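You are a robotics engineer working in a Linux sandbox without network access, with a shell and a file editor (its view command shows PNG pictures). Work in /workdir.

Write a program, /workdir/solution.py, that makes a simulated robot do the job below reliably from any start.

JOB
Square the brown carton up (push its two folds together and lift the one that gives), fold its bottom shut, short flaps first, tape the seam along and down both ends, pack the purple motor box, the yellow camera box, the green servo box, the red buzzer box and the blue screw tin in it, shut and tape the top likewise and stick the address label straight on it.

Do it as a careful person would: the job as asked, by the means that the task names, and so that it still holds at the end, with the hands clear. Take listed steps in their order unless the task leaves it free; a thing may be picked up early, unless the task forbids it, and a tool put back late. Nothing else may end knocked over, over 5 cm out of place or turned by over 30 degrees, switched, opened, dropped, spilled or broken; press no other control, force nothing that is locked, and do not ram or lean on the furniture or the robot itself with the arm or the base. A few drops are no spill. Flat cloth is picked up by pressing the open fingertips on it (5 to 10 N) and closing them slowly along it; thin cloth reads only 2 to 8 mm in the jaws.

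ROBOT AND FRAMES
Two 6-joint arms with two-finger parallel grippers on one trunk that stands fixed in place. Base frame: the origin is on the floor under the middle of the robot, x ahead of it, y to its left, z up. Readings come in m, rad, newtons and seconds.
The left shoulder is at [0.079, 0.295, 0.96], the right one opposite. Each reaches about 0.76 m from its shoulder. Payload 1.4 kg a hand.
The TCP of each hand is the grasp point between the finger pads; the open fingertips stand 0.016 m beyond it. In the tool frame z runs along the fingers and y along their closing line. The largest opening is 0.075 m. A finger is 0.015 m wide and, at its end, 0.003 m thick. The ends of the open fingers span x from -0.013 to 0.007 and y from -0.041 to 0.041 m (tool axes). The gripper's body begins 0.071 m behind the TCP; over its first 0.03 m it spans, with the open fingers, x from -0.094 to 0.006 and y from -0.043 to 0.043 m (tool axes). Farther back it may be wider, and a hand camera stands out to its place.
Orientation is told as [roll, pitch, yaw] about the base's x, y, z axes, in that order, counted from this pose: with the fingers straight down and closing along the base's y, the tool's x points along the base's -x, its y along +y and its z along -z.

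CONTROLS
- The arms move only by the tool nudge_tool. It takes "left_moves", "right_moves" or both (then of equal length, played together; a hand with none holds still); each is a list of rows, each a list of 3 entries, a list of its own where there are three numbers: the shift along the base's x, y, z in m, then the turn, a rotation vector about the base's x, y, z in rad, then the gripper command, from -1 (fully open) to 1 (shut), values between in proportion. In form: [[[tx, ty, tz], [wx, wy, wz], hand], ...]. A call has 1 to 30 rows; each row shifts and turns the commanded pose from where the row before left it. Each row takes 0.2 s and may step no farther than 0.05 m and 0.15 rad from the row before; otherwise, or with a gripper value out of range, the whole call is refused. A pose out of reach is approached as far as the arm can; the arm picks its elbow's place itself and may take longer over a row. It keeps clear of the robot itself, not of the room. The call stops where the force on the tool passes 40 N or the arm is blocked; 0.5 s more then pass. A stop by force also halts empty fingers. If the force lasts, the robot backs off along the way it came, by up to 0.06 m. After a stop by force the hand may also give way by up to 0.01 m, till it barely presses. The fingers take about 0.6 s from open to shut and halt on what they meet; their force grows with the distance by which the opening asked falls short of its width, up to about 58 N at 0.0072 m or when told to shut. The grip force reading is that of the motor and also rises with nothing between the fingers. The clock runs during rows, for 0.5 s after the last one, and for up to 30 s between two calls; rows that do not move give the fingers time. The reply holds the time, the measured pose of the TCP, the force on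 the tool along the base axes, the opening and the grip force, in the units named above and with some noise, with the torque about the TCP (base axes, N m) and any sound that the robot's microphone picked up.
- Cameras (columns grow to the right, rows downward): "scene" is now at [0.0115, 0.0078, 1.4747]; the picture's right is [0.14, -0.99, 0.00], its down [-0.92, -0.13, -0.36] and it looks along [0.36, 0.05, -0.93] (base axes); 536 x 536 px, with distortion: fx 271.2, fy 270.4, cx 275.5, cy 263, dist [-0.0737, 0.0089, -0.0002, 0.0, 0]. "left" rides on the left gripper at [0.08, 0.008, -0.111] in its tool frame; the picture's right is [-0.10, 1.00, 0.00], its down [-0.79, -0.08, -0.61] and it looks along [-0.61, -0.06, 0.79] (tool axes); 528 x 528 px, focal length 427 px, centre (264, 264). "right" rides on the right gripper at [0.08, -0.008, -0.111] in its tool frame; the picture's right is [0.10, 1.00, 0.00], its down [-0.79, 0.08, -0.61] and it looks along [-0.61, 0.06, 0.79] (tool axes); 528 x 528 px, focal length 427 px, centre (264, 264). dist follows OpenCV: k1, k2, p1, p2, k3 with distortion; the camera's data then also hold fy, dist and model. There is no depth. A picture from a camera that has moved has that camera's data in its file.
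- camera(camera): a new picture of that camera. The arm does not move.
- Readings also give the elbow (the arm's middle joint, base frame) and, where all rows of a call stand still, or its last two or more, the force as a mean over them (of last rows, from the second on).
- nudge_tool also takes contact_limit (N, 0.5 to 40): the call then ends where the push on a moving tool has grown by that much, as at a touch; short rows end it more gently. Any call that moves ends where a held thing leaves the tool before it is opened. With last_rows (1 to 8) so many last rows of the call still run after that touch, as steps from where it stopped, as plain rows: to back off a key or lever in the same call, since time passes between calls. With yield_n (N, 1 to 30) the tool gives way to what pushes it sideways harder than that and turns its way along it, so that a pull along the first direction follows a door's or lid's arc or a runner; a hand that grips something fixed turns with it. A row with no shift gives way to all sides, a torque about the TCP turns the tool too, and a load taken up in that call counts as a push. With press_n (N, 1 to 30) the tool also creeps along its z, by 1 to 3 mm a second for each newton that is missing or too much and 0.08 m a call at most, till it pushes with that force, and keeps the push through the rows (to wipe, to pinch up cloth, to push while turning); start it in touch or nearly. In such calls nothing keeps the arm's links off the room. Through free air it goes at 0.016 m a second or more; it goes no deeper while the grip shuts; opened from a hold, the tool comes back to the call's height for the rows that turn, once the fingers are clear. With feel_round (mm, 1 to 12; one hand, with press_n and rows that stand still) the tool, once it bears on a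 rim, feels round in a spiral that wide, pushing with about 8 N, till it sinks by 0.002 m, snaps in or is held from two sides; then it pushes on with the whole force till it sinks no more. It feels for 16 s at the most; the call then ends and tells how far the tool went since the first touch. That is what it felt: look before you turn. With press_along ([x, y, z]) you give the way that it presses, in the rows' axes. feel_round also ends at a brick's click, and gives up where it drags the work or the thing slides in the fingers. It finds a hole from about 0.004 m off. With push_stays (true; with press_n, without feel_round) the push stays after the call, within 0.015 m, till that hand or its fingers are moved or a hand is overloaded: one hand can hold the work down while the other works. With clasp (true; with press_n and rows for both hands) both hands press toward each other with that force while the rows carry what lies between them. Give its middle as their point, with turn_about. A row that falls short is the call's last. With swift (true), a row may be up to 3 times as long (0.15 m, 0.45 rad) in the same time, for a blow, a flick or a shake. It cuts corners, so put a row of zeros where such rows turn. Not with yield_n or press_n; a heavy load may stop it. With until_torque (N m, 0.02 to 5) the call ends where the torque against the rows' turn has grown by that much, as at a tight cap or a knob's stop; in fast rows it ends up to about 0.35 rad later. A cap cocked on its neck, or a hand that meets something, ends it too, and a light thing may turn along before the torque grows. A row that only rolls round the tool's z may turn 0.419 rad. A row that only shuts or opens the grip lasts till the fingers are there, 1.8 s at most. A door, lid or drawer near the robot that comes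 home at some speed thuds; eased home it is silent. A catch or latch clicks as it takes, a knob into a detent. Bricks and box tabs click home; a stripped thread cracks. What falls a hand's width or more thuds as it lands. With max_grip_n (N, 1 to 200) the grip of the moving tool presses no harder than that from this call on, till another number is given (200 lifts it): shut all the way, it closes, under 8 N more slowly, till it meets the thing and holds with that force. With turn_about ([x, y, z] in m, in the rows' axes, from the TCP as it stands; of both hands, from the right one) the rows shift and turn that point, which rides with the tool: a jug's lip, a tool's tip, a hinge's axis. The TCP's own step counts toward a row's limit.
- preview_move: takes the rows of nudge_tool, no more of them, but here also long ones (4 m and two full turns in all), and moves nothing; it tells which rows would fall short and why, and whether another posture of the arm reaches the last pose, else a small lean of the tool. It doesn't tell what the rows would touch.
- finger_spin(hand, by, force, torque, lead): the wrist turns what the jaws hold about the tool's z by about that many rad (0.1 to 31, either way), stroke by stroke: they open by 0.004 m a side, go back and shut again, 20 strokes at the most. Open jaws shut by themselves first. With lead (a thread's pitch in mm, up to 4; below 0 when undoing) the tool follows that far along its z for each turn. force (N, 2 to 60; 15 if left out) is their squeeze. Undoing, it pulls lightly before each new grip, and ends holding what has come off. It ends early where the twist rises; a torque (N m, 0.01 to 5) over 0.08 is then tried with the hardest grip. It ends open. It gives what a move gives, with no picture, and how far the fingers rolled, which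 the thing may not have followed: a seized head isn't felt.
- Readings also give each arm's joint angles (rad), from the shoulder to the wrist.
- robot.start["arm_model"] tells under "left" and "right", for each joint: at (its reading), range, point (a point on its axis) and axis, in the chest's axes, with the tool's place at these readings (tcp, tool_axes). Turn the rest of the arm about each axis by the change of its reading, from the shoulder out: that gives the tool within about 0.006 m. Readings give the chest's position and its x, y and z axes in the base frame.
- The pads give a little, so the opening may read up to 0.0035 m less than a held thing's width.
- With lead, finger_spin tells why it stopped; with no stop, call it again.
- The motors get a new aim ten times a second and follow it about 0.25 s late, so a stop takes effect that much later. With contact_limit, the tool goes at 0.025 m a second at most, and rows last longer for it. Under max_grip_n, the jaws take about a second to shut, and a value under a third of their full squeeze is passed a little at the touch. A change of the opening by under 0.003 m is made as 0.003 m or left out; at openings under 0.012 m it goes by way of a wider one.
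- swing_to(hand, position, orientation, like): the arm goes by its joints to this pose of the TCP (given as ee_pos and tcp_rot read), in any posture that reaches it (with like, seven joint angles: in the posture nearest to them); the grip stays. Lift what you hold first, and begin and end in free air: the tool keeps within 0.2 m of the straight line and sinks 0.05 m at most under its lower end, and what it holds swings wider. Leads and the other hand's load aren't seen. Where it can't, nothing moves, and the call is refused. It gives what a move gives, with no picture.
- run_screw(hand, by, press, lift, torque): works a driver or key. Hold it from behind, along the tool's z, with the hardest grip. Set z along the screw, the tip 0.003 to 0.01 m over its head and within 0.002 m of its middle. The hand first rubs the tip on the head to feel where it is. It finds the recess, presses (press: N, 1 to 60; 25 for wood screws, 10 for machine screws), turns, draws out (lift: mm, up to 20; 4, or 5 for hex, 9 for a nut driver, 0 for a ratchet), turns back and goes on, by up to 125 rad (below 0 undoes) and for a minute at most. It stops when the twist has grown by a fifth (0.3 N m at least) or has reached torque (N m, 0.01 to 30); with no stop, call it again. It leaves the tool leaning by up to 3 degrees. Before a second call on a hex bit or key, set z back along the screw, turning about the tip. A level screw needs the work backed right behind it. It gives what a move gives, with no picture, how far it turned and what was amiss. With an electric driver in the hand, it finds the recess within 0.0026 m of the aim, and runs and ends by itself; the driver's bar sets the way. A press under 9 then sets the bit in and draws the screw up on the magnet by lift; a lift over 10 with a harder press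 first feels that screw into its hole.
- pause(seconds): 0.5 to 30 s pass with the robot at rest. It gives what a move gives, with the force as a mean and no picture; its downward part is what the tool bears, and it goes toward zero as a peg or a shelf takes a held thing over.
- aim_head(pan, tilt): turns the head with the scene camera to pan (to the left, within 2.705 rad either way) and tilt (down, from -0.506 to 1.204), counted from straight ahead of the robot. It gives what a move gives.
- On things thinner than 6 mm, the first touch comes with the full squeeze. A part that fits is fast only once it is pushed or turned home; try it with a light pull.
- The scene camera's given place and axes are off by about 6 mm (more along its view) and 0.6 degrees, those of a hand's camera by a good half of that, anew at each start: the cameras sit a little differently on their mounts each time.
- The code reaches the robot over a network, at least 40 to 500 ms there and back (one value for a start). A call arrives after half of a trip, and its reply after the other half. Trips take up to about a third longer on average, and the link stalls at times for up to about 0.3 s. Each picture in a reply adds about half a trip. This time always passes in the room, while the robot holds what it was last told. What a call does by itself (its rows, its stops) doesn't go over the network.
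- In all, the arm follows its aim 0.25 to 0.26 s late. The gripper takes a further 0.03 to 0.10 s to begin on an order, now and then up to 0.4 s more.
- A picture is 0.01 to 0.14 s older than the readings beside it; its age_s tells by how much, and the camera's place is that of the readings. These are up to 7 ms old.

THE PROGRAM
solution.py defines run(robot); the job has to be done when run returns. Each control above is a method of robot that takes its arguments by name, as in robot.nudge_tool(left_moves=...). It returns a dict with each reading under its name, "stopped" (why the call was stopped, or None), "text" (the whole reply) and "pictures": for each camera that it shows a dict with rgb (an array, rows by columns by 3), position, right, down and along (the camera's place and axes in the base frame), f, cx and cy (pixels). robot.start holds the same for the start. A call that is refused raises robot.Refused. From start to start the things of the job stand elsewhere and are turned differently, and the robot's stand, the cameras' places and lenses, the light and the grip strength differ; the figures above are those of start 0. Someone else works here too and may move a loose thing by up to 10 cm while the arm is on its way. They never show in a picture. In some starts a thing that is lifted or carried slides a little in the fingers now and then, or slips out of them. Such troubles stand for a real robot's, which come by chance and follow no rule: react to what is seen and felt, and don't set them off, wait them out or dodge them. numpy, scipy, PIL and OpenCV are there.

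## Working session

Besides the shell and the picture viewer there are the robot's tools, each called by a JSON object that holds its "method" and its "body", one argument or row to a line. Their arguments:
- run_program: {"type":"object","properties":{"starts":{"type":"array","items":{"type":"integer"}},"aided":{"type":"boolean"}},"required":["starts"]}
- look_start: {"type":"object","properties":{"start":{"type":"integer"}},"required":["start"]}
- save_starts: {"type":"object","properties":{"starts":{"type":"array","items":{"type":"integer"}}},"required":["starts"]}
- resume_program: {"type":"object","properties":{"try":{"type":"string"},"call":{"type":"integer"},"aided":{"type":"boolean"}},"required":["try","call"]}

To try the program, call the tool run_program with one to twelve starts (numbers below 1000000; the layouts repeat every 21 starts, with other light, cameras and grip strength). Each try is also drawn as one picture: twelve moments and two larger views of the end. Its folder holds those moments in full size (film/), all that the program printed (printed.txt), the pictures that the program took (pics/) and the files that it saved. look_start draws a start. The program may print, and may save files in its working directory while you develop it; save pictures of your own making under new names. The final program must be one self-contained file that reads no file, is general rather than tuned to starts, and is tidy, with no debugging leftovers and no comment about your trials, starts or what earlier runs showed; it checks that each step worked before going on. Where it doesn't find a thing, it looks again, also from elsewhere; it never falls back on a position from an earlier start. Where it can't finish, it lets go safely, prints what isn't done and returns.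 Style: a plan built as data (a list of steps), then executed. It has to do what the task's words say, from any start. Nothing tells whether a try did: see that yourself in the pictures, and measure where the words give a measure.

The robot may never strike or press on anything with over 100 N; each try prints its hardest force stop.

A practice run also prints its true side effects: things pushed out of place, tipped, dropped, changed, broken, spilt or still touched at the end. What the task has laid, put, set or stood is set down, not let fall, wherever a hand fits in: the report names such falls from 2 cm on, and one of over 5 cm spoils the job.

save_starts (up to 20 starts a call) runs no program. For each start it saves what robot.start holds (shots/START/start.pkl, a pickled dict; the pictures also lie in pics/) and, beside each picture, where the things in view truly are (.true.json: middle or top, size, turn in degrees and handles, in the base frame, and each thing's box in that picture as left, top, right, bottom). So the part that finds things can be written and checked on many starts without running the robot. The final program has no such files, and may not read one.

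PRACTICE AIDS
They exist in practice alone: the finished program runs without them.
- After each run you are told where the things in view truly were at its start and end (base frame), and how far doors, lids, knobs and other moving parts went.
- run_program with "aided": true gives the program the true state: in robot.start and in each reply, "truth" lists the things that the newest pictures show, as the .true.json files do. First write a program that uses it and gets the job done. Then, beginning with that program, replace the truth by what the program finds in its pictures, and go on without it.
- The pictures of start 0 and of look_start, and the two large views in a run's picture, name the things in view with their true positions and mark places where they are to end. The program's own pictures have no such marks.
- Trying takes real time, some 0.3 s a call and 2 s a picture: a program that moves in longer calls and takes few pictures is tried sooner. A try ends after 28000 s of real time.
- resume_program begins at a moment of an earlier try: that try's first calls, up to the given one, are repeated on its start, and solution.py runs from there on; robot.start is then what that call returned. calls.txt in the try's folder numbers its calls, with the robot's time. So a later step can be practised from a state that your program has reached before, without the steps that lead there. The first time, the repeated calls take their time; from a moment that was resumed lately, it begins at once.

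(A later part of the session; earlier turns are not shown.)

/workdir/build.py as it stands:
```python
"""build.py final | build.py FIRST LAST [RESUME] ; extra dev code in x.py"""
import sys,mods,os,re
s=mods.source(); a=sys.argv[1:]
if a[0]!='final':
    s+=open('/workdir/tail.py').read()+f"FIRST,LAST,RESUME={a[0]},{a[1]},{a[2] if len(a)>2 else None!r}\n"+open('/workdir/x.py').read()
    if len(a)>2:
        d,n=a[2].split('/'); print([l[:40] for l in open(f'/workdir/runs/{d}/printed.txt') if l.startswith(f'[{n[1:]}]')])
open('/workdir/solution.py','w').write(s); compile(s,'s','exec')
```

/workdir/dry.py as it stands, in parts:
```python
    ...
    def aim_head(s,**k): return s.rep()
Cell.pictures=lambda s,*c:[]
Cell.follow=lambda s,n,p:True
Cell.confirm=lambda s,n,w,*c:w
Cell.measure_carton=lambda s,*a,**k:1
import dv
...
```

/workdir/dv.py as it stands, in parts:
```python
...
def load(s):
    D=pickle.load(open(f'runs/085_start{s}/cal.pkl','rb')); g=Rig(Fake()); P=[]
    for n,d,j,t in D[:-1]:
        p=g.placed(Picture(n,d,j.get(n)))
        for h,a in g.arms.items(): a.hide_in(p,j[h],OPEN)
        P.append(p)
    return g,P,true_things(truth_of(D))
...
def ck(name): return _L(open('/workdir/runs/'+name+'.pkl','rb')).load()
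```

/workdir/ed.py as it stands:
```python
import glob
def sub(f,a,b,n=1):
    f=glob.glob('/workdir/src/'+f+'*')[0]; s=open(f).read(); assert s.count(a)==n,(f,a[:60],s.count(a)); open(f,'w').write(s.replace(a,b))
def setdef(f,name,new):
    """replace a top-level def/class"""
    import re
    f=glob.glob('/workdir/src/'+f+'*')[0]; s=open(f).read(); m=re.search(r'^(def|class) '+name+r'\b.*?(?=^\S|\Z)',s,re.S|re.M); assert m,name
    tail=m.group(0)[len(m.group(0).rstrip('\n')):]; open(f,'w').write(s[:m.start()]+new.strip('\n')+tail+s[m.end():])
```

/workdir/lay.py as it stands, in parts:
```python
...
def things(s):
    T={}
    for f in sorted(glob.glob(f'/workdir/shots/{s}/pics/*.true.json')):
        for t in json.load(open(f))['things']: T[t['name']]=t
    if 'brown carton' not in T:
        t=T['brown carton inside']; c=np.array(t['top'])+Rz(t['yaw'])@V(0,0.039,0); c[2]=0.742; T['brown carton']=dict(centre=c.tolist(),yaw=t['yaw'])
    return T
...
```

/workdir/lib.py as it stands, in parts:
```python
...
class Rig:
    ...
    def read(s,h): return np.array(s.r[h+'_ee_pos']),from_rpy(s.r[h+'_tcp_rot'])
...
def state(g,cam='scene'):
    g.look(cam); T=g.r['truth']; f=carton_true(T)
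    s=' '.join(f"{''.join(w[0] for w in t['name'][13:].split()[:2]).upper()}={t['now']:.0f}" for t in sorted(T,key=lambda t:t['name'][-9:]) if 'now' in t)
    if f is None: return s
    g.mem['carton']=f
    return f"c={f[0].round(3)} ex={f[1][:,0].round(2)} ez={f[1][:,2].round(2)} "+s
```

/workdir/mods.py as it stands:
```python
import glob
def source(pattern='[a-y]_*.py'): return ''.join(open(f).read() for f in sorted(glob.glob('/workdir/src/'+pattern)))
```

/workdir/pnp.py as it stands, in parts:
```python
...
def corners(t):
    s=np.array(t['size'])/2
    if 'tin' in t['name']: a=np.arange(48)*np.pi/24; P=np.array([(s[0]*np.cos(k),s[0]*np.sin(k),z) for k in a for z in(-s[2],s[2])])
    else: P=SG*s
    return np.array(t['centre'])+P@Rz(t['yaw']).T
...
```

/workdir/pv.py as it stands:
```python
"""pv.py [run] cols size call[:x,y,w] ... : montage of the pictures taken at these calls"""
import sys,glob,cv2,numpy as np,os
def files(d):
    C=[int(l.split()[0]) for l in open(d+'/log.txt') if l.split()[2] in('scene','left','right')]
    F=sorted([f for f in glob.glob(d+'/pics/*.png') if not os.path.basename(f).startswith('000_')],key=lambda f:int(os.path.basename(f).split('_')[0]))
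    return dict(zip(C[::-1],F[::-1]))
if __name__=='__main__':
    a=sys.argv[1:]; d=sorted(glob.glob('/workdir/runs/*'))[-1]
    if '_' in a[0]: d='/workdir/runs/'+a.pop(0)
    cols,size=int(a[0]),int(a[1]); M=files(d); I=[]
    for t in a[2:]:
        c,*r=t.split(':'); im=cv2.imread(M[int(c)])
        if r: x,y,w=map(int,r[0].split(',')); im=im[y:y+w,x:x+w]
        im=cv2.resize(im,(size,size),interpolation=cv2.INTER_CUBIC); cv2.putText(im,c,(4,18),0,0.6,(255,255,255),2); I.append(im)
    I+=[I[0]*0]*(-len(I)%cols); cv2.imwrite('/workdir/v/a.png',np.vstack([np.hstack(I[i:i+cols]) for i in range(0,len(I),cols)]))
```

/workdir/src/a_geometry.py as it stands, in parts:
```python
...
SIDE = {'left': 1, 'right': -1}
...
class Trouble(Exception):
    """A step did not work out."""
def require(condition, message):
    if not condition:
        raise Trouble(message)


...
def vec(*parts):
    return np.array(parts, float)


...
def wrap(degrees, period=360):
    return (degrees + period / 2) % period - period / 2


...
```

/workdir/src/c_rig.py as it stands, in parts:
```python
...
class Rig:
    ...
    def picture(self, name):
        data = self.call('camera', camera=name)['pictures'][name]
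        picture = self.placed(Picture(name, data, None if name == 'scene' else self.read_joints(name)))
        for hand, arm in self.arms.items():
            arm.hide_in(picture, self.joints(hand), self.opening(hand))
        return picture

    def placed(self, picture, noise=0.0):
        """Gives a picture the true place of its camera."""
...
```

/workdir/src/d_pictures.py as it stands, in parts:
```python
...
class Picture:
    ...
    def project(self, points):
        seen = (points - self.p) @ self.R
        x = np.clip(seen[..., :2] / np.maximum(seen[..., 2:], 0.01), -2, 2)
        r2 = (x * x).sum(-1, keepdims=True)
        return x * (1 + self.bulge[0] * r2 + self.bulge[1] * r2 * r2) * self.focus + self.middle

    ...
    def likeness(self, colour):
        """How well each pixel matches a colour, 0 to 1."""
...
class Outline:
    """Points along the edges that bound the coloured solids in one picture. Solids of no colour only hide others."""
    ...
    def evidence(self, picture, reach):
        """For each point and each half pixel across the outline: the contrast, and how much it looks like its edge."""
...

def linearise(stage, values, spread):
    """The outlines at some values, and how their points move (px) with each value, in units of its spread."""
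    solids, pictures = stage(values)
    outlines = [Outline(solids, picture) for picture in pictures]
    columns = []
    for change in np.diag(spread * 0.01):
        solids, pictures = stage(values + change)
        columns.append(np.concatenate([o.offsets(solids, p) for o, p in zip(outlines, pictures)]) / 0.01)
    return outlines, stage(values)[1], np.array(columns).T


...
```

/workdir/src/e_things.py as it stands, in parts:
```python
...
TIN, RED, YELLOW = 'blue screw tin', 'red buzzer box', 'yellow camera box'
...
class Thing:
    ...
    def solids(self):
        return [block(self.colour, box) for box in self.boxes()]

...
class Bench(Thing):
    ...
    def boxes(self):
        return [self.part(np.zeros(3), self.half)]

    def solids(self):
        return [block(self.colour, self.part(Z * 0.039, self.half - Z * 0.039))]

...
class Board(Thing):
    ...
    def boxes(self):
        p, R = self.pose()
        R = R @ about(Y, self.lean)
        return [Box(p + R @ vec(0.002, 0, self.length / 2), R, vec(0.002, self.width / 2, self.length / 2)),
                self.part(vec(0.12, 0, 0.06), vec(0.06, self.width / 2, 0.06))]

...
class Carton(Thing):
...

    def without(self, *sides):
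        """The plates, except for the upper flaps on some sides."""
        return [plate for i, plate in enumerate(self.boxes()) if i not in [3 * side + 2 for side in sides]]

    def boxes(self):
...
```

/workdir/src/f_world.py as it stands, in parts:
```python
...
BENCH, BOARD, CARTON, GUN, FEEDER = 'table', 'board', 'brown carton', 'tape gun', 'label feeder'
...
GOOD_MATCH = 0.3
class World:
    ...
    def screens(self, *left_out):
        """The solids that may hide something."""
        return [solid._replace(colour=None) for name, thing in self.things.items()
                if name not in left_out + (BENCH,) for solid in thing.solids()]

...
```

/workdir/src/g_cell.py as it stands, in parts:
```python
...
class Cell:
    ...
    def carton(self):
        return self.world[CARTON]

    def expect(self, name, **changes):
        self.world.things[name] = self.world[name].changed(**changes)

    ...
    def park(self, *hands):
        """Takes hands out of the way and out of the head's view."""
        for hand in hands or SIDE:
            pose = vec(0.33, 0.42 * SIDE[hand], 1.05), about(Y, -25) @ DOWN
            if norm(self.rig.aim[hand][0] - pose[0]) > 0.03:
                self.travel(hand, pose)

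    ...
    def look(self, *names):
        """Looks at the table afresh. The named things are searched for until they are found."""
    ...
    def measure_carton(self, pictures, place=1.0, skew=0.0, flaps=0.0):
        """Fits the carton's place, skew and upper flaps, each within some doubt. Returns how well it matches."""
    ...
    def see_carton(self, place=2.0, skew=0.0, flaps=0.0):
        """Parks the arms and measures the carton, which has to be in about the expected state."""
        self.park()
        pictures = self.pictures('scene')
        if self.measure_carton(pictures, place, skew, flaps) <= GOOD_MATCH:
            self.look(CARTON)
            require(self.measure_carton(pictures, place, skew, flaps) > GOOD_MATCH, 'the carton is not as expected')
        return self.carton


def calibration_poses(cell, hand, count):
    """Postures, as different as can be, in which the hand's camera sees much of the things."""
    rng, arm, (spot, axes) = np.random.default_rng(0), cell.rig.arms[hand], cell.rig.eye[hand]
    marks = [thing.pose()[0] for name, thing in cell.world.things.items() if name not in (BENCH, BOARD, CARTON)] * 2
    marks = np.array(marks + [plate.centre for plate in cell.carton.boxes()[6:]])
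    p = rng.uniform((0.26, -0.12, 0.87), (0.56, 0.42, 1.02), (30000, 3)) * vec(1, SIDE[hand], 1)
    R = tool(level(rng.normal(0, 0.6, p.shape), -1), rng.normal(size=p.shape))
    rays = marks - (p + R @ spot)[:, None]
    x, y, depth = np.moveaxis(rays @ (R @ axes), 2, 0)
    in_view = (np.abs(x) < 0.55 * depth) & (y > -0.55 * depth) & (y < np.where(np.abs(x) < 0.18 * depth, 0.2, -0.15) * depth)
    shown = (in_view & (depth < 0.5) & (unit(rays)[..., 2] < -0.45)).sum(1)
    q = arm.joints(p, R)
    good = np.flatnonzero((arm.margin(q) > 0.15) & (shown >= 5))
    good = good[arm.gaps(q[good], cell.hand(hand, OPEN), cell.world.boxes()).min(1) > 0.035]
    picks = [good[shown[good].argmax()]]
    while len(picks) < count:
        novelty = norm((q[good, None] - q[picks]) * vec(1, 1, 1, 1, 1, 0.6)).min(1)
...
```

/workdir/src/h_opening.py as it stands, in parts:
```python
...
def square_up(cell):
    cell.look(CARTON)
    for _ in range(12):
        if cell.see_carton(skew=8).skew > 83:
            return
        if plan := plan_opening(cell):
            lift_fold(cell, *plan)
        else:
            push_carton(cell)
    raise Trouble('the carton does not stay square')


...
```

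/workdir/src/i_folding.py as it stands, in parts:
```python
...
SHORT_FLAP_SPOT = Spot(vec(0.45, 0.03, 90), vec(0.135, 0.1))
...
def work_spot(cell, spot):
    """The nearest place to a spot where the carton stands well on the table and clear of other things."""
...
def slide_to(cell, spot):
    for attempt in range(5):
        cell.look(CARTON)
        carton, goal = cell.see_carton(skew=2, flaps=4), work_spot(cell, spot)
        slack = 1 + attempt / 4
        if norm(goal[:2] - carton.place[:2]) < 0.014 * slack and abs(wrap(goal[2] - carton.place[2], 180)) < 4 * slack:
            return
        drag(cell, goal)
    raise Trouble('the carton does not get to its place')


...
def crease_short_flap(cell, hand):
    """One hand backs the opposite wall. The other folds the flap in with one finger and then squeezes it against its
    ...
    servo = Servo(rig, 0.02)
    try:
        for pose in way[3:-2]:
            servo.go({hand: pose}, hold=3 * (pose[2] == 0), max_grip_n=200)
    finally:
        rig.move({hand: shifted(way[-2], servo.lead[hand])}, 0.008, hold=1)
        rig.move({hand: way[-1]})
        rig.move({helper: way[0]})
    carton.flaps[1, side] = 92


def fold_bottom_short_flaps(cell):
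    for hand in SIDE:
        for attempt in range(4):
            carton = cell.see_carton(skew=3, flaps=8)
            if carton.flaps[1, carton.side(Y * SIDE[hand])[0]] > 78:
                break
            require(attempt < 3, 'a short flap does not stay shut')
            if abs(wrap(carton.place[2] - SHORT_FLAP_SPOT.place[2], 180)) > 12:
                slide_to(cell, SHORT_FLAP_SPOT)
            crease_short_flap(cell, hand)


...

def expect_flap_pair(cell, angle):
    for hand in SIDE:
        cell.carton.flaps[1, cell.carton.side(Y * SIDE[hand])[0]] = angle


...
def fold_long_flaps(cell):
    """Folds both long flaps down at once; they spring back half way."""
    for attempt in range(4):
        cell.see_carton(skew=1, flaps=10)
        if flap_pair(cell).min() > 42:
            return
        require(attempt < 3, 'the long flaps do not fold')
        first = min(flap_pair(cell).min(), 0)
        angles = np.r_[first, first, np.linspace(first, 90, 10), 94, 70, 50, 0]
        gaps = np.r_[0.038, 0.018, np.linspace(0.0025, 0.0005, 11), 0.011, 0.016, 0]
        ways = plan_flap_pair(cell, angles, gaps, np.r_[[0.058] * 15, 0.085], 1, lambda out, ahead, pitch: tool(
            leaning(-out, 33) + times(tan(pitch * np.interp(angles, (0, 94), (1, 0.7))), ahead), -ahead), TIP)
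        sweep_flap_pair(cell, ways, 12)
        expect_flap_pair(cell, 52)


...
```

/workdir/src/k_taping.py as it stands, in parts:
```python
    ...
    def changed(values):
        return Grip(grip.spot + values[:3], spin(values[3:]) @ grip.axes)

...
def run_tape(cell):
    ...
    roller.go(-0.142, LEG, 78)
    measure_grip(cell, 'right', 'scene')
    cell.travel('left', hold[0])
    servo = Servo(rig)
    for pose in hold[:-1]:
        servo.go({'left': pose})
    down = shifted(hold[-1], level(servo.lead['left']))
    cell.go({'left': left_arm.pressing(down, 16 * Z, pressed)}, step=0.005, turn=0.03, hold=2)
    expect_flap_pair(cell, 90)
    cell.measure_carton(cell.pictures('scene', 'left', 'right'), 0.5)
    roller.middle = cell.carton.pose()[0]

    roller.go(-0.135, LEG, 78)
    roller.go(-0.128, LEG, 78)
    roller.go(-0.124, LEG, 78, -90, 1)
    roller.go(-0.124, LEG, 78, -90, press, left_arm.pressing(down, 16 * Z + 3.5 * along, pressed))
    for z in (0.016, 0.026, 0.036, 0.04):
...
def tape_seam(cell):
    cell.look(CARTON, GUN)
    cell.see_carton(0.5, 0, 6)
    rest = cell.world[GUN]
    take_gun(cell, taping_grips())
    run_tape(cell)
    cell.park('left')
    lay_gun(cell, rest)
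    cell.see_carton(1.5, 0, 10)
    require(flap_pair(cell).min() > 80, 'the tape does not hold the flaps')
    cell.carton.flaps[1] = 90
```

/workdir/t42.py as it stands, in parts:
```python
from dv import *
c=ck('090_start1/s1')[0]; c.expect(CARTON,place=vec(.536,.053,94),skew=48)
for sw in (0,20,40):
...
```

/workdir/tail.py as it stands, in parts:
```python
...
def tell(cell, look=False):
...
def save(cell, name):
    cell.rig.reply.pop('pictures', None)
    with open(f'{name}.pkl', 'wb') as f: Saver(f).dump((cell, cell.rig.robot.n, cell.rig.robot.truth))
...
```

```bash
cd /workdir; cat >> dv.py <<'EOF'
import json,pv
def pic_at(run,call,cell):
    f=pv.files('/workdir/runs/'+run)[call]; d=json.load(open(f[:-4]+'.json')); d['rgb']=cv2.imread(f)[...,::-1].copy()
    return cell.rig.placed(Picture('scene',d,None))
EOF
cat runs/090_start1/pics/$(ls runs/090_start1/pics | grep json | tail -1); cat > t43.py <<'EOF'
from dv import *
c=ck('090_start1/s3')[0]
def agreement(solids,picture,k=0.3):
    s=Outline(solids,picture).evidence(picture,1)[1].max(1); return (s-k).sum()
for call,place,sk in((163,(.454,.031,91),103),(190,(.440,.047,82),94),(217,(.446,.06,81),94),(416,(.471,.133,78),94)):
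    p=pic_at('090_start1',call,c); c.expect(CARTON,place=vec(*place),skew=sk); sc=c.world.screens(CARTON); t=time.time()
    for side in range(4):
        A=np.arange(-60,141,5); S=[]
        for a in A:
            k=c.carton.changed(); k.flaps[1,side]=a; S.append(agreement(k.solids()+sc,p))
        S=np.array(S); o=np.argsort(-S); far=[i for i in o if abs(A[i]-A[o[0]])>25][0]
        print(call,side,A[o[0]],S[o[0]].round(1),'| next',A[far],S[far].round(1))
    print(time.time()-t)
EOF
python t43.py
```

```text
{"position": [0.0269, -0.0001, 1.4879], "right": [-0.0005, -1.0, 0.0], "down": [-0.8407, 0.0004, -0.5415], "along": [0.5415, -0.0003, -0.8407], "f": 316.2, "cx": 275.5, "cy": 263.0, "fy": 315.4, "dist": [-0.0737, 0.0089, -0.0002, 0.0, 0], "model": "radial", "age_s": 0.106}163 0 -10 84.1 | next 140 70.5
163 1 10 83.6 | next 40 65.6
163 2 0 83.1 | next 110 79.2
163 3 0 94.0 | next 80 85.7
2.0376641750335693
190 0 -5 61.7 | next 65 44.0
190 1 110 93.8 | next 80 90.3
190 2 120 65.8 | next -5 64.4
190 3 0 66.8 | next 80 56.6
2.0574259757995605
217 0 -5 57.4 | next 65 36.2
217 1 110 85.4 | next 80 83.7
217 2 120 60.6 | next -5 59.9
217 3 0 61.6 | next 80 53.0
2.0414397716522217
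416 0 -5 50.6 | next 130 27.3
416 1 120 80.1 | next 90 75.3
416 2 -5 50.4 | next 120 44.5
416 3 0 51.2 | next 85 43.0
2.049408197402954
```

```bash
cd /workdir; cat > e1.py <<'EOF'
from ed import *
sub('d','''def linearise(''','''def agreement(solids, picture):
    """How much of the edges and the area of the coloured solids shows in a picture, less what does not."""
    area, colour = np.zeros_like(picture.clear), solids[0].colour
    for solid in solids:
        pixels = picture.project(solid.corners.reshape(-1, 3)).round().astype(np.int32)
        cv2.fillConvexPoly(area, cv2.convexHull(pixels), int(solid.colour == colour))
    edges = Outline(solids, picture).evidence(picture, 1)[1].max(1)
    return (edges - 0.3).sum() + (area * picture.clear * (picture.likeness(colour) - 0.5)).sum() / 20


def linearise(''')
EOF
python e1.py; sed -i '/^def agreement/,+1d' t43.py; sed -i 's/agreement(k.solids()+sc,p)/agreement(k.solids(),p)/' t43.py; python t43.py
```

```text
163 0 -5 301.2 | next -50 260.3
163 1 10 299.8 | next 40 274.9
163 2 0 300.2 | next 110 295.3
163 3 0 312.9 | next 80 305.0
1.5411815643310547
190 0 -5 267.4 | next -60 226.5
190 1 110 306.6 | next 80 303.0
190 2 120 268.1 | next -5 266.7
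190 3 0 270.2 | next 80 260.7
1.4227468967437744
217 0 -5 264.2 | next -60 224.1
217 1 110 302.3 | next 80 300.6
217 2 120 265.2 | next -5 264.6
217 3 0 267.2 | next 80 259.0
1.378122091293335
416 0 -5 257.1 | next -35 218.2
416 1 120 300.9 | next 90 296.1
416 2 -5 255.2 | next 120 248.5
416 3 0 257.0 | next 85 248.8
1.3701584339141846
```

```bash
cd /workdir; cat > e1.py <<'EOF'
from ed import *
sub('g','''        """Parks the arms and measures the carton, which has to be in about the expected state."""
        self.park()
        pictures = self.pictures('scene')
        if self.measure_carton(pictures, place, skew, flaps) <= GOOD_MATCH:
            self.look(CARTON)
            require(self.measure_carton(pictures, place, skew, flaps) > GOOD_MATCH, 'the carton is not as expected')
        return self.carton
''','''        """Parks the arms and measures the carton, which has to be in about the expected state."""
        self.park()
        pictures = self.pictures('scene')
        if self.measure_carton(pictures, place, skew, flaps) <= GOOD_MATCH:
            self.look(CARTON)
            require(self.measure_carton(pictures, place, skew, flaps) > GOOD_MATCH, 'the carton is not as expected')
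        return pictures[0]

    def flap_pair(self):
        """The indices of the flaps to the left and right."""
        return [self.carton.side(Y * SIDE[hand])[0] for hand in SIDE]

    def see_flap_pair(self):
        """Measures the carton and returns the angles of the flaps to its left and right, whatever they are."""
        picture = self.see_carton(skew=3, flaps=4)
        for side in self.flap_pair():
            trial, angles = self.carton.changed(), np.arange(-60, 141, 6)
            merits = [agreement(trial.solids(), picture) for trial.flaps[1, side] in angles]
            self.carton.flaps[1, side] = angles[np.argmax(merits - np.abs(angles - self.carton.flaps[1, side]) / 15)]
        self.measure_carton([picture], 0.5, 2, 4)
        return self.carton.flaps[1, self.flap_pair()]

    def expect_flap_pair(self, angle):
        self.carton.flaps[1, self.flap_pair()] = angle
''')
sub('g','''            trial, angles = self.carton.changed(), np.arange(-60, 141, 6)
            merits = [agreement(trial.solids(), picture) for trial.flaps[1, side] in angles]
''','''            angles = np.arange(-60, 141, 6)
            merits = [agreement(self.carton.with_flap(side, angle).solids(), picture) for angle in angles]
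''')
sub('e','''    def without(self, *sides):
        """The plates, except for the upper flaps on some sides."""
        return [plate for i, plate in enumerate(self.boxes()) if i not in [3 * side + 2 for side in sides]]
''','''    def with_flap(self, side, angle):
        other = self.changed()
        other.flaps[1, side] = angle
        return other
''')
sub('h','''        if cell.see_carton(skew=8).skew > 83:
''','''        cell.see_carton(skew=8)
        if cell.carton.skew > 83:
''')
sub('i','''        carton, goal = cell.see_carton(skew=2, flaps=4), work_spot(cell, spot)
''','''        cell.see_carton(skew=2, flaps=4)
        carton, goal = cell.carton, work_spot(cell, spot)
''')
sub('i','''    carton.flaps[1, side] = 92
''','''    cell.carton.flaps[1, side] = 100
''')
setdef('i','fold_bottom_short_flaps','''
def fold_bottom_short_flaps(cell):
    for attempt in range(6):
        unfolded = [hand for hand, angle in zip(SIDE, cell.see_flap_pair()) if angle < 78]
        if not unfolded:
            return
        if abs(wrap(cell.carton.place[2] - SHORT_FLAP_SPOT.place[2], 180)) > 14:
            slide_to(cell, SHORT_FLAP_SPOT)
        crease_short_flap(cell, unfolded[attempt > 2 and -1])
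    raise Trouble('a short flap does not stay shut')
''')
sub('i','unfolded[attempt > 2 and -1]','unfolded[0]')
import re
f='/workdir/src/i_folding.py'; s=open(f).read()
s=re.sub(r'def expect_flap_pair.*?(?=def fold_long_flaps)','',s,flags=re.S)
s=s.replace('''        cell.see_carton(skew=1, flaps=10)
        if flap_pair(cell)''','''        now = cell.see_flap_pair()
        if now''').replace('flap_pair(cell).m','now.m').replace('expect_flap_pair(cell, ','cell.expect_flap_pair(')
open(f,'w').write(s)
sub('k','expect_flap_pair(cell, 90)','cell.expect_flap_pair(90)')
sub('k','''    cell.see_carton(1.5, 0, 10)
    require(flap_pair(cell).min() > 80,''','''    require(cell.see_flap_pair().min() > 80,''')
EOF
python e1.py; grep -n "without(\|flap_pair" src/*.py | grep -v "def "; cat > x.py <<'EOF'
def _wrap_see(name):
    f=getattr(Cell,name)
    def g(s,*a,**k):
        DEPTH[0]+=1
        try: r=f(s,*a,**k)
        finally: DEPTH[0]-=1
        if not DEPTH[0]: n=s.rig.robot.n; print('   see',n,tell(s)); save(s,f'c{n}')
        return r
    setattr(Cell,name,g)
DEPTH=[0]; _wrap_see('see_carton'); _wrap_see('see_flap_pair')
EOF
cp x.py x0.py
cat >> x.py <<'EOF'
def before(cell):
    cell.expect(CARTON,place=vec(.536,.053,94),skew=48); cell.rig.robot.n=108
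    cell.world.things[YELLOW]=cell.world.things[YELLOW]
EOF
sed -i 's/^Cell.measure_carton=lambda s,\*a,\*\*k:1/Cell.measure_carton=lambda s,*a,**k:1\nCell.see_flap_pair=lambda s:(s.park(),s.carton.flaps[1,s.flap_pair()])[1]/' dry.py
python dry.py 1; python build.py 1 8 090_start1/s1
```

```text
src/g_cell.py:224:        for side in self.flap_pair():
src/g_cell.py:229:        return self.carton.flaps[1, self.flap_pair()]
src/g_cell.py:232:        self.carton.flaps[1, self.flap_pair()] = angle
src/i_folding.py:125:        unfolded = [hand for hand, angle in zip(SIDE, cell.see_flap_pair()) if angle < 78]
src/i_folding.py:166:        now = cell.see_flap_pair()
src/i_folding.py:173:        ways = plan_flap_pair(cell, angles, gaps, np.r_[[0.058] * 15, 0.085], 1, lambda out, ahead, pitch: tool(
src/i_folding.py:175:        sweep_flap_pair(cell, ways, 12)
src/i_folding.py:176:        cell.expect_flap_pair(52)
src/i_folding.py:182:        now = cell.see_flap_pair()
src/i_folding.py:188:        ways = plan_flap_pair(cell, angles, np.r_[0.022, 0.022, np.zeros(9)], np.r_[0.095, [0.055] * 9, 0.1], -1,
src/i_folding.py:191:        sweep_flap_pair(cell, ways, 7)
src/i_folding.py:192:        cell.expect_flap_pair(-33)
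src/i_folding.py:198:        now = cell.see_flap_pair()
src/i_folding.py:205:        ways = plan_flap_pair(cell, angles, np.r_[0.03, 0.015, np.zeros(17), 0.01], np.r_[0.07, [0.055] * 18, 0.07], 1,
src/i_folding.py:208:        sweep_flap_pair(cell, ways, 14, 22)
src/i_folding.py:209:        cell.expect_flap_pair(82)
src/k_taping.py:270:    cell.expect_flap_pair(90)
src/k_taping.py:321:    require(cell.see_flap_pair().min() > 80, 'the tape does not hold the flaps')
['[1] c136 307s cpu6 square the carton up:']Traceback (most recent call last):
  File "/workdir/dry.py", line 88, in <module>
    for s in A: I=dry(s,1,int(os.environ.get('LAST',99)))[0]; ims+=PICS*V+I if V else I[-1:]
                  ~~~^^^^^^^^^^^^^^^^^^^^^^^^^^^^^^^^^^^^
  File "/workdir/dry.py", line 79, in dry
    try: why=carry_out(c,st)
             ~~~~~~~~~^^^^^^
  File "<string>", line 2506, in carry_out
  File "<string>", line 1548, in square_up
  File "<string>", line 1317, in see_carton
IndexError: list index out of range
```

```bash
cd /workdir; sed -i 's/^Cell.pictures=lambda s,\*c:\[\]/Cell.pictures=lambda s,*c:[None]/' dry.py; python dry.py 1; python build.py 1 8 090_start1/s1
```

```text
1 1000s/15s [1] plan_opening:l m0.71 s0.24, plan_opening:r m0.47 s0.23, push_carton:l m0.37 s0.03, push 0.52,0.06,90, plan_opening:l m0.79 s0.19, plan_opening:r m0.41 s0.58 [2] stand_up:l m0.17 s0.09 [4] crease_short_flap:r m0.75 s0.32, crease_short_flap:l m0.25 s0.21, crease_short_flap:l m0.63 s0.32, crease_short_flap:r m0.30 s0.17 [5] take_gun:r m0.96 s0.25 [6] drag:l m0.44 s0.13 [7] plan_flap_pair:l m0.29 s0.12, plan_flap_pair:r m0.55 s0.25 [8] take_gun:r m0.33 s0.25, plan_flap_hold:l m0.58 s0.16, plan_top_hold:l m0.30 s0.14 [9] turn_over:l m0.31 s0.60, turn_over:r m0.60 s0.60 [10] drag:l m0.50 s0.16 [11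] plan_flap_pair:l m0.40 s0.25, plan_flap_pair:r m0.46 s0.25 [12] pack:r m0.97 s0.55, plan_descent:r m0.58 s0.25 [13] pack:l m0.72 s0.51, plan_descent:l m0.46 s0.19 [14] pack:r m0.62 s0.51, plan_descent:r m0.49 s0.18 [15] pack:r m0.56 s0.53, plan_descent:r m0.30 s0.23 [16] pack:l m0.56 s0.55, plan_descent:l m0.28 s0.21 [17] plan_flap_pair:l m0.37 s0.25, plan_flap_pair:r m0.61 s0.25 [18] drag:l m0.40 s0.16 [19] plan_flap_pair:l m0.43 s0.15, plan_flap_pair:r m0.82 s0.25 [20] take_gun:r m0.33 s0.25, plan_flap_hold:l m0.87 s0.16, plan_top_hold:l m0.34 s0.19 [21] plan_label:l m0.27 s0.03, plan_wipe:r m0.56 s-0.03 [22] take_gun:r m0.43 s0.25
['[1] c136 307s cpu6 square the carton up:']
```

{"method": "resume_program", "body": {
  "try": "090_start1",
  "call": 108,
  "aided": true
}}

```text
start 1: the program ran to its end; ended at 684 s after 241 calls; force stops 0; side effects: none; picture: runs/091_start1/film.png
truly, at the start (base frame, m): brown carton middle [0.515, 0.135, 0.742], turned -90.0 degrees; purple motor box middle [0.43, 0.392, 0.764], turned 102.0 degrees; brown carton inside top [0.475, 0.135, 0.818], turned -90.0 degrees; yellow camera box middle [0.485, -0.185, 0.758], turned -88.0 degrees; green servo box middle [0.415, -0.188, 0.757], turned -86.0 degrees; red buzzer box middle [0.46, 0.448, 0.753], turned 3.0 degrees; blue screw tin middle [0.606, -0.158, 0.756], turned -83.0 degrees; address label middle [0.545, 0.345, 0.815], turned -90.0 degrees; red tape gun middle [0.564, -0.301, 0.769], turned 2.0 degrees; label feeder middle [0.571, 0.345, 0.777], turned -90.0 degrees; brown carton left bottom flap middle [0.435, 0.17, 0.748], turned to 0.0 degrees (shut 90.0, open 0.0)
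truly, at the end (base frame, m): brown carton middle [0.445, -0.065, 0.861], turned -24.0 degrees; purple motor box middle [0.43, 0.392, 0.764], turned 102.0 degrees; brown carton inside top [0.477, 0.005, 0.901], turned -24.0 degrees; yellow camera box middle [0.479, -0.244, 0.758], turned -89.0 degrees; green servo box middle [0.415, -0.188, 0.757], turned -86.0 degrees; red buzzer box middle [0.46, 0.448, 0.753], turned 3.0 degrees; blue screw tin middle [0.606, -0.158, 0.756], turned -83.0 degrees; address label middle [0.545, 0.345, 0.815], turned -90.0 degrees; label feeder middle [0.571, 0.345, 0.777], turned -90.0 degrees; red tape gun middle [0.591, -0.347, 0.769], turned 59.0 degrees; brown carton left wall middle [0.378, 0.05, 0.861], turned to 87.5 degrees (shut 90.0, open 0.0); brown carton left bottom flap middle [0.412, 0.033, 0.901], turned to 93.7 degrees (shut 90.0, open 0.0); brown carton back wall middle [0.514, 0.073, 0.861], turned to 92.5 degrees (shut 90.0, open 0.0); brown carton front bottom flap middle [0.461, -0.03, 0.907], turned to 90.2 degrees (shut 90.0, open 0.0); brown carton back bottom flap middle [0.499, 0.038, 0.907], turned to 90.4 degrees (shut 90.0, open 0.0)
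truly, parts that move: brown carton left bottom flap turns from 90 (shut) to 0 (open) degrees: 0 at the start, 0 to 172 on the way, 93.7 at the end; brown carton front bottom flap turns from 90 (shut) to 0 (open) degrees: 0 at the start, -1.6 to 90.4 on the way, 90.2 at the end; brown carton left wall turns from 90 (shut) to 0 (open) degrees: 2 at the start, 2 to 134.8 on the way, 87.5 at the end; brown carton right wall turns from 90 (shut) to 0 (open) degrees: 2 at the start, 2 to 134.8 on the way, 87.5 at the end; brown carton right top flap turns from 90 (shut) to 0 (open) degrees: -0 at the start, -0 to -0 on the way, -0 at the end; brown carton right bottom flap turns from 90 (shut) to 0 (open) degrees: -0 at the start, -0 to 172 on the way, 93.1 at the end; brown carton back wall turns from 90 (shut) to 0 (open) degrees: 178 at the start, 45.2 to 178 on the way, 92.5 at the end; brown carton back top flap turns from 90 (shut) to 0 (open) degrees: 0 at the start, 0 to 1.5 on the way, 1.5 at the end
up-1.00 LT1 RW87 LW87
   see 180 mine 0.459,0.042,90 sk93 fl[ -3 102  -1   7] | true 0.458,0.037,0.861,89 up-1.00 LT1 RW87 LW87 LB105 FB-1
   ! 200 ['fold_bottom_short_flaps:1731', 'crease_short_flap:1716'] stopped in row 2 (right hand): the held thing left the tool; the comma 
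   see 207 mine 0.462,0.032,90 sk93 fl[-3 94 -1 91] | true 0.462,0.027,0.861,89 up-1.00 LT1 RW87 LW87 LB94 FB-1 RB95
[4] c207 431s cpu4 fold the bottom's shor: mine 0.462,0.032,90 sk93 fl[-3 94 -1 91] | true 0.462,0.027,0.861,89 up-1.00 LT1 RW87 LW87 LB94 FB-1 RB95
[5] c227 461s cpu2 lay the tape gun ready: mine 0.462,0.032,90 sk93 fl[-3 94 -1 91] | true 0.462,0.027,0.861,89 up-1.00 RW87 LW87 LB94 RB95
   see 230 mine 0.462,0.032,90 sk93 fl[-3 93 -1 92] | true 0.462,0.027,0.861,89 up-1.00 RW87 LW87 LB94 FB-1 RB95
   see 242 mine 0.486,0.007,157 sk92 fl[-3 93  0 92] | true 0.485,0.001,0.862,156 up-1.00 BW92 LW88 BB-2 LB94
[6] c242 491s cpu2 turn the carton for ta: mine 0.486,0.007,157 sk92 fl[-3 93  0 92] | true 0.485,0.001,0.862,156 up-1.00 BW92 LW88 BB-2 LB94
   see 243 mine 0.486,0.007,157 sk92 fl[-3 93  0 92] | true 0.485,0.001,0.862,156 up-1.00 BW92 LW88 BB-2 LB94
   see 263 mine 0.489,0.007,156 sk92 fl[46 94 46 93] | true 0.487,0.001,0.862,155 up-1.00 BW93 LW87 FB47 LB94 BB48
[7] c263 529s cpu2 fold the bottom's long: mine 0.489,0.007,156 sk92 fl[46 94 46 93] | true 0.487,0.001,0.862,155 up-1.00 BW93 LW87 FB47 LB94 BB48
   see 265 mine 0.489,0.007,156 sk92 fl[46 94 46 93] | true 0.487,0.001,0.862,155 up-1.00 BW93 LW87 FB47 LB94 BB48
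   ! 296 ['tape_seam:2356', 'run_tape:2315']  ['rip']
   ! 298 ['tape_seam:2356', 'run_tape:2317']  ['rip']
   ! 301 ['tape_seam:2356', 'run_tape:2318']  ['rip']
   ! 311 ['tape_seam:2356', 'run_tape:2328']  ['rip']
   ! 312 ['tape_seam:2356', 'run_tape:2328']  ['rip']
   ! 313 ['tape_seam:2356', 'run_tape:2328']  ['rip']
   ! 314 ['tape_seam:2356', 'run_tape:2328']  ['rip']
   ! 315 ['tape_seam:2356', 'run_tape:2328']  ['rip']
   ! 316 ['tape_seam:2356', 'run_tape:2328']  ['rip']
   ! 317 ['tape_seam:2356', 'run_tape:2328']  ['rip']
   ! 329 ['tape_seam:2356', 'run_tape:2342']  ['rip']
   ! 331 ['tape_seam:2356', 'run_tape:2344']  ['rip']
   ! 333 ['tape_seam:2356', 'run_tape:2346']  ['rip, snap']
   see 349 mine 0.482,0.010,156 sk92 fl[88 94 82 93] | true 0.480,0.003,0.862,155 up-1.00 BW92 LW88 LB94 FB90 BB90
[8] c349 684s cpu5 tape the bottom: mine 0.482,0.010,156 sk92 fl[90 90 90 90] | true 0.480,0.003,0.862,155 up-1.00 BW92 LW88 LB94 FB90 BB90
```

```bash
cd /workdir; head -12 runs/091_start1/printed.txt | cut -c1-200; awk '$1>=263' runs/091_start1/log.txt | cut -c1-150 | sed 's/tape_seam:[0-9]*\///' | head -90; python pv.py 2 600 263:130,60,280 349:130,60,280
```

```text
   see 110 mine 0.536,0.053,94 sk48 fl[0 0 0 0] | true [0.534, 0.048] 93 LW47
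   see 138 mine 0.536,0.054,93 sk92 fl[0 0 0 0] | true [0.534, 0.048] 93 LT1 BW88 LW92
[1] c138 307s cpu3 square the carton up: mine 0.536,0.054,93 sk92 fl[0 0 0 0] | true [0.534, 0.048] 93 LT1 BW88 LW92
   see 150 mine 0.461,0.029,91 sk93 fl[-2  0  0  1] | true 0.460,0.024,0.861,90 up-1.00 LT1 RW87 LW87
[2] c150 339s cpu1 stand it bottom up: mine 0.461,0.029,91 sk93 fl[-2  0  0  1] | true 0.460,0.024,0.861,90 up-1.00 LT1 RW87 LW87
   see 152 mine 0.461,0.029,92 sk93 fl[-2  0  0  1] | true 0.460,0.024,0.861,90 up-1.00 LT1 RW87 LW87
[3] c152 339s cpu1 slide it in front of t: mine 0.461,0.029,92 sk93 fl[-2  0  0  1] | true 0.460,0.024,0.861,90 up-1.00 LT1 RW87 LW87
   see 153 mine 0.461,0.029,92 sk93 fl[-2  0  0  1] | true 0.460,0.024,0.861,90 up-1.00 LT1 RW87 LW87
   see 180 mine 0.459,0.042,90 sk93 fl[ -3 102  -1   7] | true 0.458,0.037,0.861,89 up-1.00 LT1 RW87 LW87 LB105 FB-1
   ! 200 ['fold_bottom_short_flaps:1731', 'crease_short_flap:1716'] stopped in row 2 (right hand): the held thing left the tool; the comma 
   see 207 mine 0.462,0.032,90 sk93 fl[-3 94 -1 91] | true 0.462,0.027,0.861,89 up-1.00 LT1 RW87 LW87 LB94 FB-1 RB95
[4] c207 431s cpu4 fold the bottom's shor: mine 0.462,0.032,90 sk93 fl[-3 94 -1 91] | true 0.462,0.027,0.861,89 up-1.00 LT1 RW87 LW87 LB94 FB-1 RB95
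263 0 scene g:2602/see_carton:1313   
264 0 scene look:1267   
265 0 scene g:2602/see_carton:1313   
266 0 scene take_gun:2121/look:1267   
267 538 22 take_gun:2125/travel:1203 rF[-8  3  0] o49.8 574.4,-397.4,80.1  
268 0 right take_gun:2126/confirm:1282   
269 0 scene take_gun:2126/confirm:1282   
270 541 2 take_gun:2128 rF[0 0 2] o49.8 572.8,-394.0,46.7  
271 542 2 take_gun:2128 rF[-1  0  2] o49.8 575.5,-393.9,10.7  
272 543 1 take_gun:2128 rF[-7  2  2] o49.8 578.0,-395.0,8.0  
273 545 4 take_gun:2129 rF[ 4 -4  2] o21.8 577.9,-394.7,7.7  
274 547 7 take_gun:2136 rF[ 6 -2 -6] o21.8 572.3,-400.2,98.7  
275 0 right take_gun:2137/measure_grip:2092   
276 0 scene take_gun:2137/measure_grip:2092   
277 556 30 run_tape:2299/travel:1203 rF[ 1  1 -7] o21.8 647.4,-129.1,291.2  
278 558 6 run_tape:2299/travel:1203 rF[-3 -1 -7] o21.8 622.4,-30.9,332.9  
279 559 2 run_tape:2300 rF[11  2 -1] o21.8 617.9,-29.3,322.2  
280 0 right run_tape:2301/measure_grip:2092   
281 0 scene run_tape:2301/measure_grip:2092   
282 565 17 run_tape:2302/travel:1203 lF[-6  4 -4] o0.0 459.4,21.2,235.1  
283 567 1 run_tape:2305 lF[-5  5 -2] o55.5 460.7,20.1,236.0  
284 568 2 run_tape:2305 lF[ 0 -1  2] o55.5 465.2,19.0,223.9  
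285 570 2 run_tape:2305 lF[-3  1  0] o54.7 469.4,16.7,209.7  
286 571 2 run_tape:2305 lF[ 3 -3  6] o47.7 470.3,16.4,195.8  
287 572 2 run_tape:2305 lF[ 3 -3  8] o41.4 470.1,15.7,184.6  
288 574 2 run_tape:2305 lF[ 2 -1  7] o37.0 469.4,14.8,177.2  
289 577 11 run_tape:2307 lF[ 6 -4 11] o37.0 463.8,19.8,168.6  
290 0 scene run_tape:2309   
291 0 left run_tape:2309   
292 0 right run_tape:2309   
293 580 2 run_tape:2312 rF[10  2 -1] o21.8 610.0,-33.2,326.4  
294 582 2 run_tape:2313 rF[10  2 -1] o21.8 601.4,-27.9,327.9  
295 583 2 run_tape:2314 rF[11  2 -1] o21.8 597.2,-26.4,331.0  
296 585 4 run_tape:2315 lF[ 0  2 14] o37.1 462.0,20.3,169.1 rF[13  0 -2] o21.8 590.5,-24.9,329.4  {'heard': 'rip'}
297 586 2 run_tape:2317 rF[ 2 -3 -9] o21.8 590.2,-25.6,338.1  
298 587 2 run_tape:2317 rF[-4 -3 -8] o21.8 589.9,-26.4,350.8  {'heard': 'rip'}
299 589 2 run_tape:2317 rF[-4 -3 -9] o21.8 590.7,-27.3,357.9  
300 590 1 run_tape:2317 rF[-4 -3 -6] o21.8 590.2,-26.2,363.7  
301 592 5 run_tape:2318 lF[ 2 -1 10] o37.1 461.6,21.0,169.3 rF[-3 -1 -5] o21.8 597.4,-28.1,366.3  {'heard': 'rip'}
302 593 1 run_tape:2319/round_edge:2256 rF[ 4  1 -5] o21.8 596.4,-28.1,364.6  
303 594 2 run_tape:2319/round_edge:2256 rF[ 1  0 -7] o21.8 594.0,-28.2,377.9  
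304 595 2 run_tape:2319/round_edge:2256 rF[10  1  0] o21.8 583.0,-25.7,383.9  
305 597 2 run_tape:2320 rF[8 2 0] o21.8 566.7,-19.6,377.7  
306 598 2 run_tape:2322 rF[-9 -4 -9] o21.8 569.0,-19.6,379.0  
307 599 2 run_tape:2322 rF[-7 -3 -7] o21.8 569.8,-19.5,375.2  
308 600 1 run_tape:2322 rF[5 0 3] o21.8 568.3,-12.1,375.3  
309 602 4 run_tape:2324 lF[-4  4 -1] o37.4 462.8,19.4,171.3  
310 604 7 run_tape:2326 lF[ 5 -3  1] o0.0 471.0,140.6,189.6  
311 607 7 run_tape:2328 rF[6 2 4] o21.8 524.0,9.7,372.1  {'heard': 'rip'}
312 609 6 run_tape:2328 rF[6 2 3] o21.8 481.2,29.5,368.6  {'heard': 'rip'}
313 611 6 run_tape:2328 rF[3 2 4] o21.8 438.3,49.4,363.5  {'heard': 'rip'}
314 613 6 run_tape:2328 rF[4 3 3] o21.8 398.1,68.6,357.7  {'heard': 'rip'}
315 615 6 run_tape:2328 rF[3 2 2] o21.8 356.9,88.4,350.7  {'heard': 'rip'}
316 617 6 run_tape:2328 rF[3 2 2] o21.8 316.7,107.3,343.0  {'heard': 'rip'}
317 619 3 run_tape:2328 rF[ 0 -1  2] o21.8 299.5,113.9,340.5  {'heard': 'rip'}
318 622 12 run_tape:2331/travel:1203 lF[-9  3 -3] o0.0 528.2,27.1,200.4  
319 624 3 run_tape:2333 lF[ 7 -2  3] o0.0 521.8,28.8,174.0  
320 625 2 run_tape:2335 lF[-10   4   2] o0.0 529.6,23.3,172.3  
321 628 10 run_tape:2336 lF[-4  1 12] o0.0 527.9,26.7,168.2  
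322 629 3 run_tape:2337 rF[0 0 4] o21.8 282.3,123.8,333.3  
323 631 4 run_tape:2338 rF[-2 -2 -6] o21.8 287.5,122.2,337.4  
324 632 3 run_tape:2339/round_edge:2256 rF[ 0 -2 -2] o21.8 268.9,131.5,334.7  
325 634 2 run_tape:2339/round_edge:2256 rF[ 0 -1 -2] o21.8 262.0,133.3,330.6  
326 635 2 run_tape:2339/round_edge:2256 rF[ 0 -1 -2] o21.8 257.1,133.9,319.0  
327 636 2 run_tape:2340 rF[ 1  0 -2] o21.8 256.2,134.9,307.9  
328 638 2 run_tape:2341 rF[-1  0 -2] o21.8 261.0,132.7,308.9  
329 639 3 run_tape:2342 lF[ 1 -2 14] o0.0 526.6,26.5,167.9 rF[-4  3 -6] o21.8 262.7,131.3,309.2  {'heard': 'rip'}
330 640 2 run_tape:2344 rF[-6  2 -1] o21.8 265.0,131.2,302.2  
331 642 2 run_tape:2344 rF[-7  3  0] o21.8 267.1,132.6,289.8  {'heard': 'rip'}
332 643 2 run_tape:2344 rF[-7  2  0] o21.8 266.8,132.4,281.9  
333 645 4 run_tape:2346 rF[-4  2 -8] o21.8 286.8,125.0,297.2  {'heard': 'rip, snap'}
334 646 4 run_tape:2346 rF[-4  2 -8] o21.8 305.9,113.3,312.8  
335 648 4 run_tape:2346 rF[-4  3 -9] o21.8 324.2,102.5,324.1  
336 650 4 run_tape:2347 lF[-1  1 11] o0.0 529.6,26.2,170.1 rF[ 0 -2 -7] o21.8 299.1,112.6,325.2  
337 652 7 run_tape:2348 lF[ 0  0 -2] o0.0 527.9,25.0,195.8  
338 656 17 park:1210/travel:1203 lF[3 2 3] o0.0 338.7,421.6,292.5  
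339 664 30 lay_gun:2144/travel:1203 rF[-8  2 -8] o21.8 619.9,-330.2,262.3  
340 668 16 lay_gun:2144/travel:1203 rF[-5  2 -4] o21.8 579.5,-400.1,102.6  
341 0 right lay_gun:2147/measure_grip:2092   
342 0 scene lay_gun:2147/measure_grip:2092   
343 672 6 lay_gun:2150 rF[-1 -1 -2] o21.8 578.3,-398.7,48.2  
344 674 4 lay_gun:2150 rF[ 1  0 -2] o21.8 579.7,-399.0,22.3  
345 675 3 lay_gun:2150 rF[-1  0  1] o21.8 580.2,-397.5,9.8  
346 677 4 lay_gun:2152 rF[ 0 -1  2] o49.8 585.1,-393.0,13.4  
347 678 3 lay_gun:2154 rF[ 0  0 -2] o49.8 583.7,-396.5,85.6  
348 684 21 park:1210/travel:1203 rF[ 3 -1  2] o49.8 342.7,-417.7,298.1  
349 0 scene g:2602/see_carton:1313   
```

View /workdir/runs/091_start1/film.png

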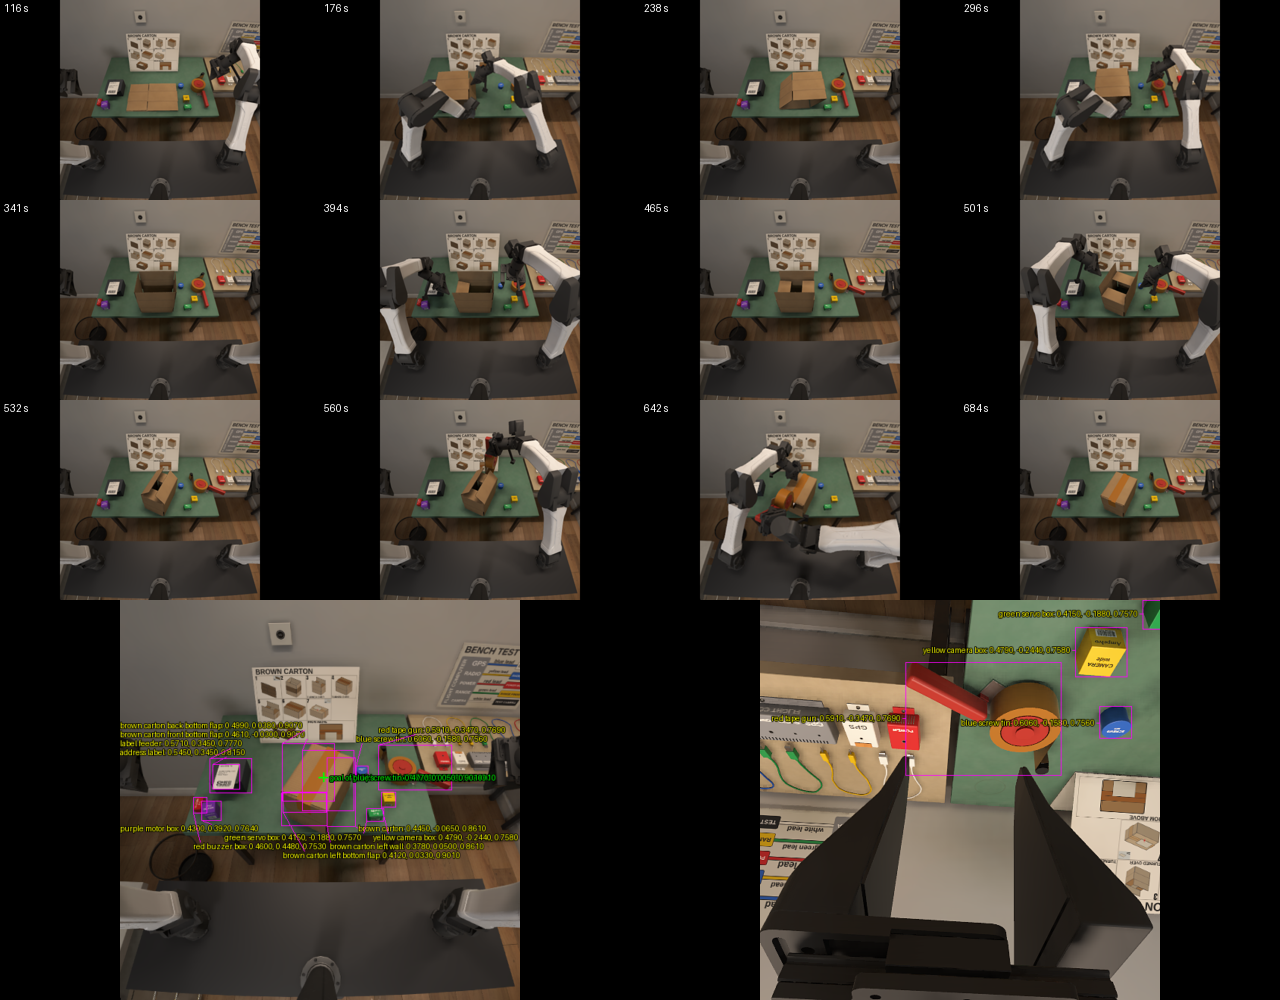

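```bash
cd /workdir; for d in runs/085_* runs/087* runs/090* runs/091*; do echo $d $(stat -c '%y' $d/solution.py | cut -c12-19) $(ls -l --time-style=+%T $d/pics | awk 'NR>1{print $6}' | sort | sed -n '1p;$p') $(stat -c '%y' $d/film.png | cut -c12-19); done; ls -l --time-style=+%T runs/091_start1/*.pkl | awk '{print $6,$7}' | sort; cat runs/091_start1/calls.txt | sed -n '108,110p'; python pv.py 2 600 263:130,60,280 349:130,60,280
```

```text
runs/085_start1 00:25:46 00:00:00 00:00:00 00:00:00
runs/085_start13 00:25:46 00:00:00 00:00:00 00:00:00
runs/085_start16 00:25:47 00:00:00 00:00:00 00:00:00
runs/085_start6 00:25:46 00:00:00 00:00:00 00:00:00
runs/085_start9 00:26:44 00:00:00 00:00:00 00:00:00
runs/087_start1 01:06:11 00:00:00 00:00:00 00:00:00
runs/090_start1 01:39:35 00:00:00 00:00:00 00:00:00
runs/091_start1 02:04:34 00:00:00 00:00:00 00:00:00
02:07:17 runs/091_start1/c110.pkl
02:09:34 runs/091_start1/c138.pkl
02:09:34 runs/091_start1/s1.pkl
02:10:41 runs/091_start1/c150.pkl
02:10:41 runs/091_start1/s2.pkl
02:10:46 runs/091_start1/c152.pkl
02:10:46 runs/091_start1/s3.pkl
02:10:50 runs/091_start1/c153.pkl
02:12:18 runs/091_start1/c180.pkl
02:13:46 runs/091_start1/c207.pkl
02:13:46 runs/091_start1/s4.pkl
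02:15:00 runs/091_start1/s5.pkl
02:15:11 runs/091_start1/c230.pkl
02:16:01 runs/091_start1/c242.pkl
02:16:01 runs/091_start1/s6.pkl
02:16:03 runs/091_start1/c243.pkl
02:17:03 runs/091_start1/c263.pkl
02:17:03 runs/091_start1/s7.pkl
02:17:09 runs/091_start1/c265.pkl
02:23:33 runs/091_start1/c349.pkl
02:23:33 runs/091_start1/s8.pkl
108 237.8 s camera
109 238.4 s camera
110 239.6 s camera
```

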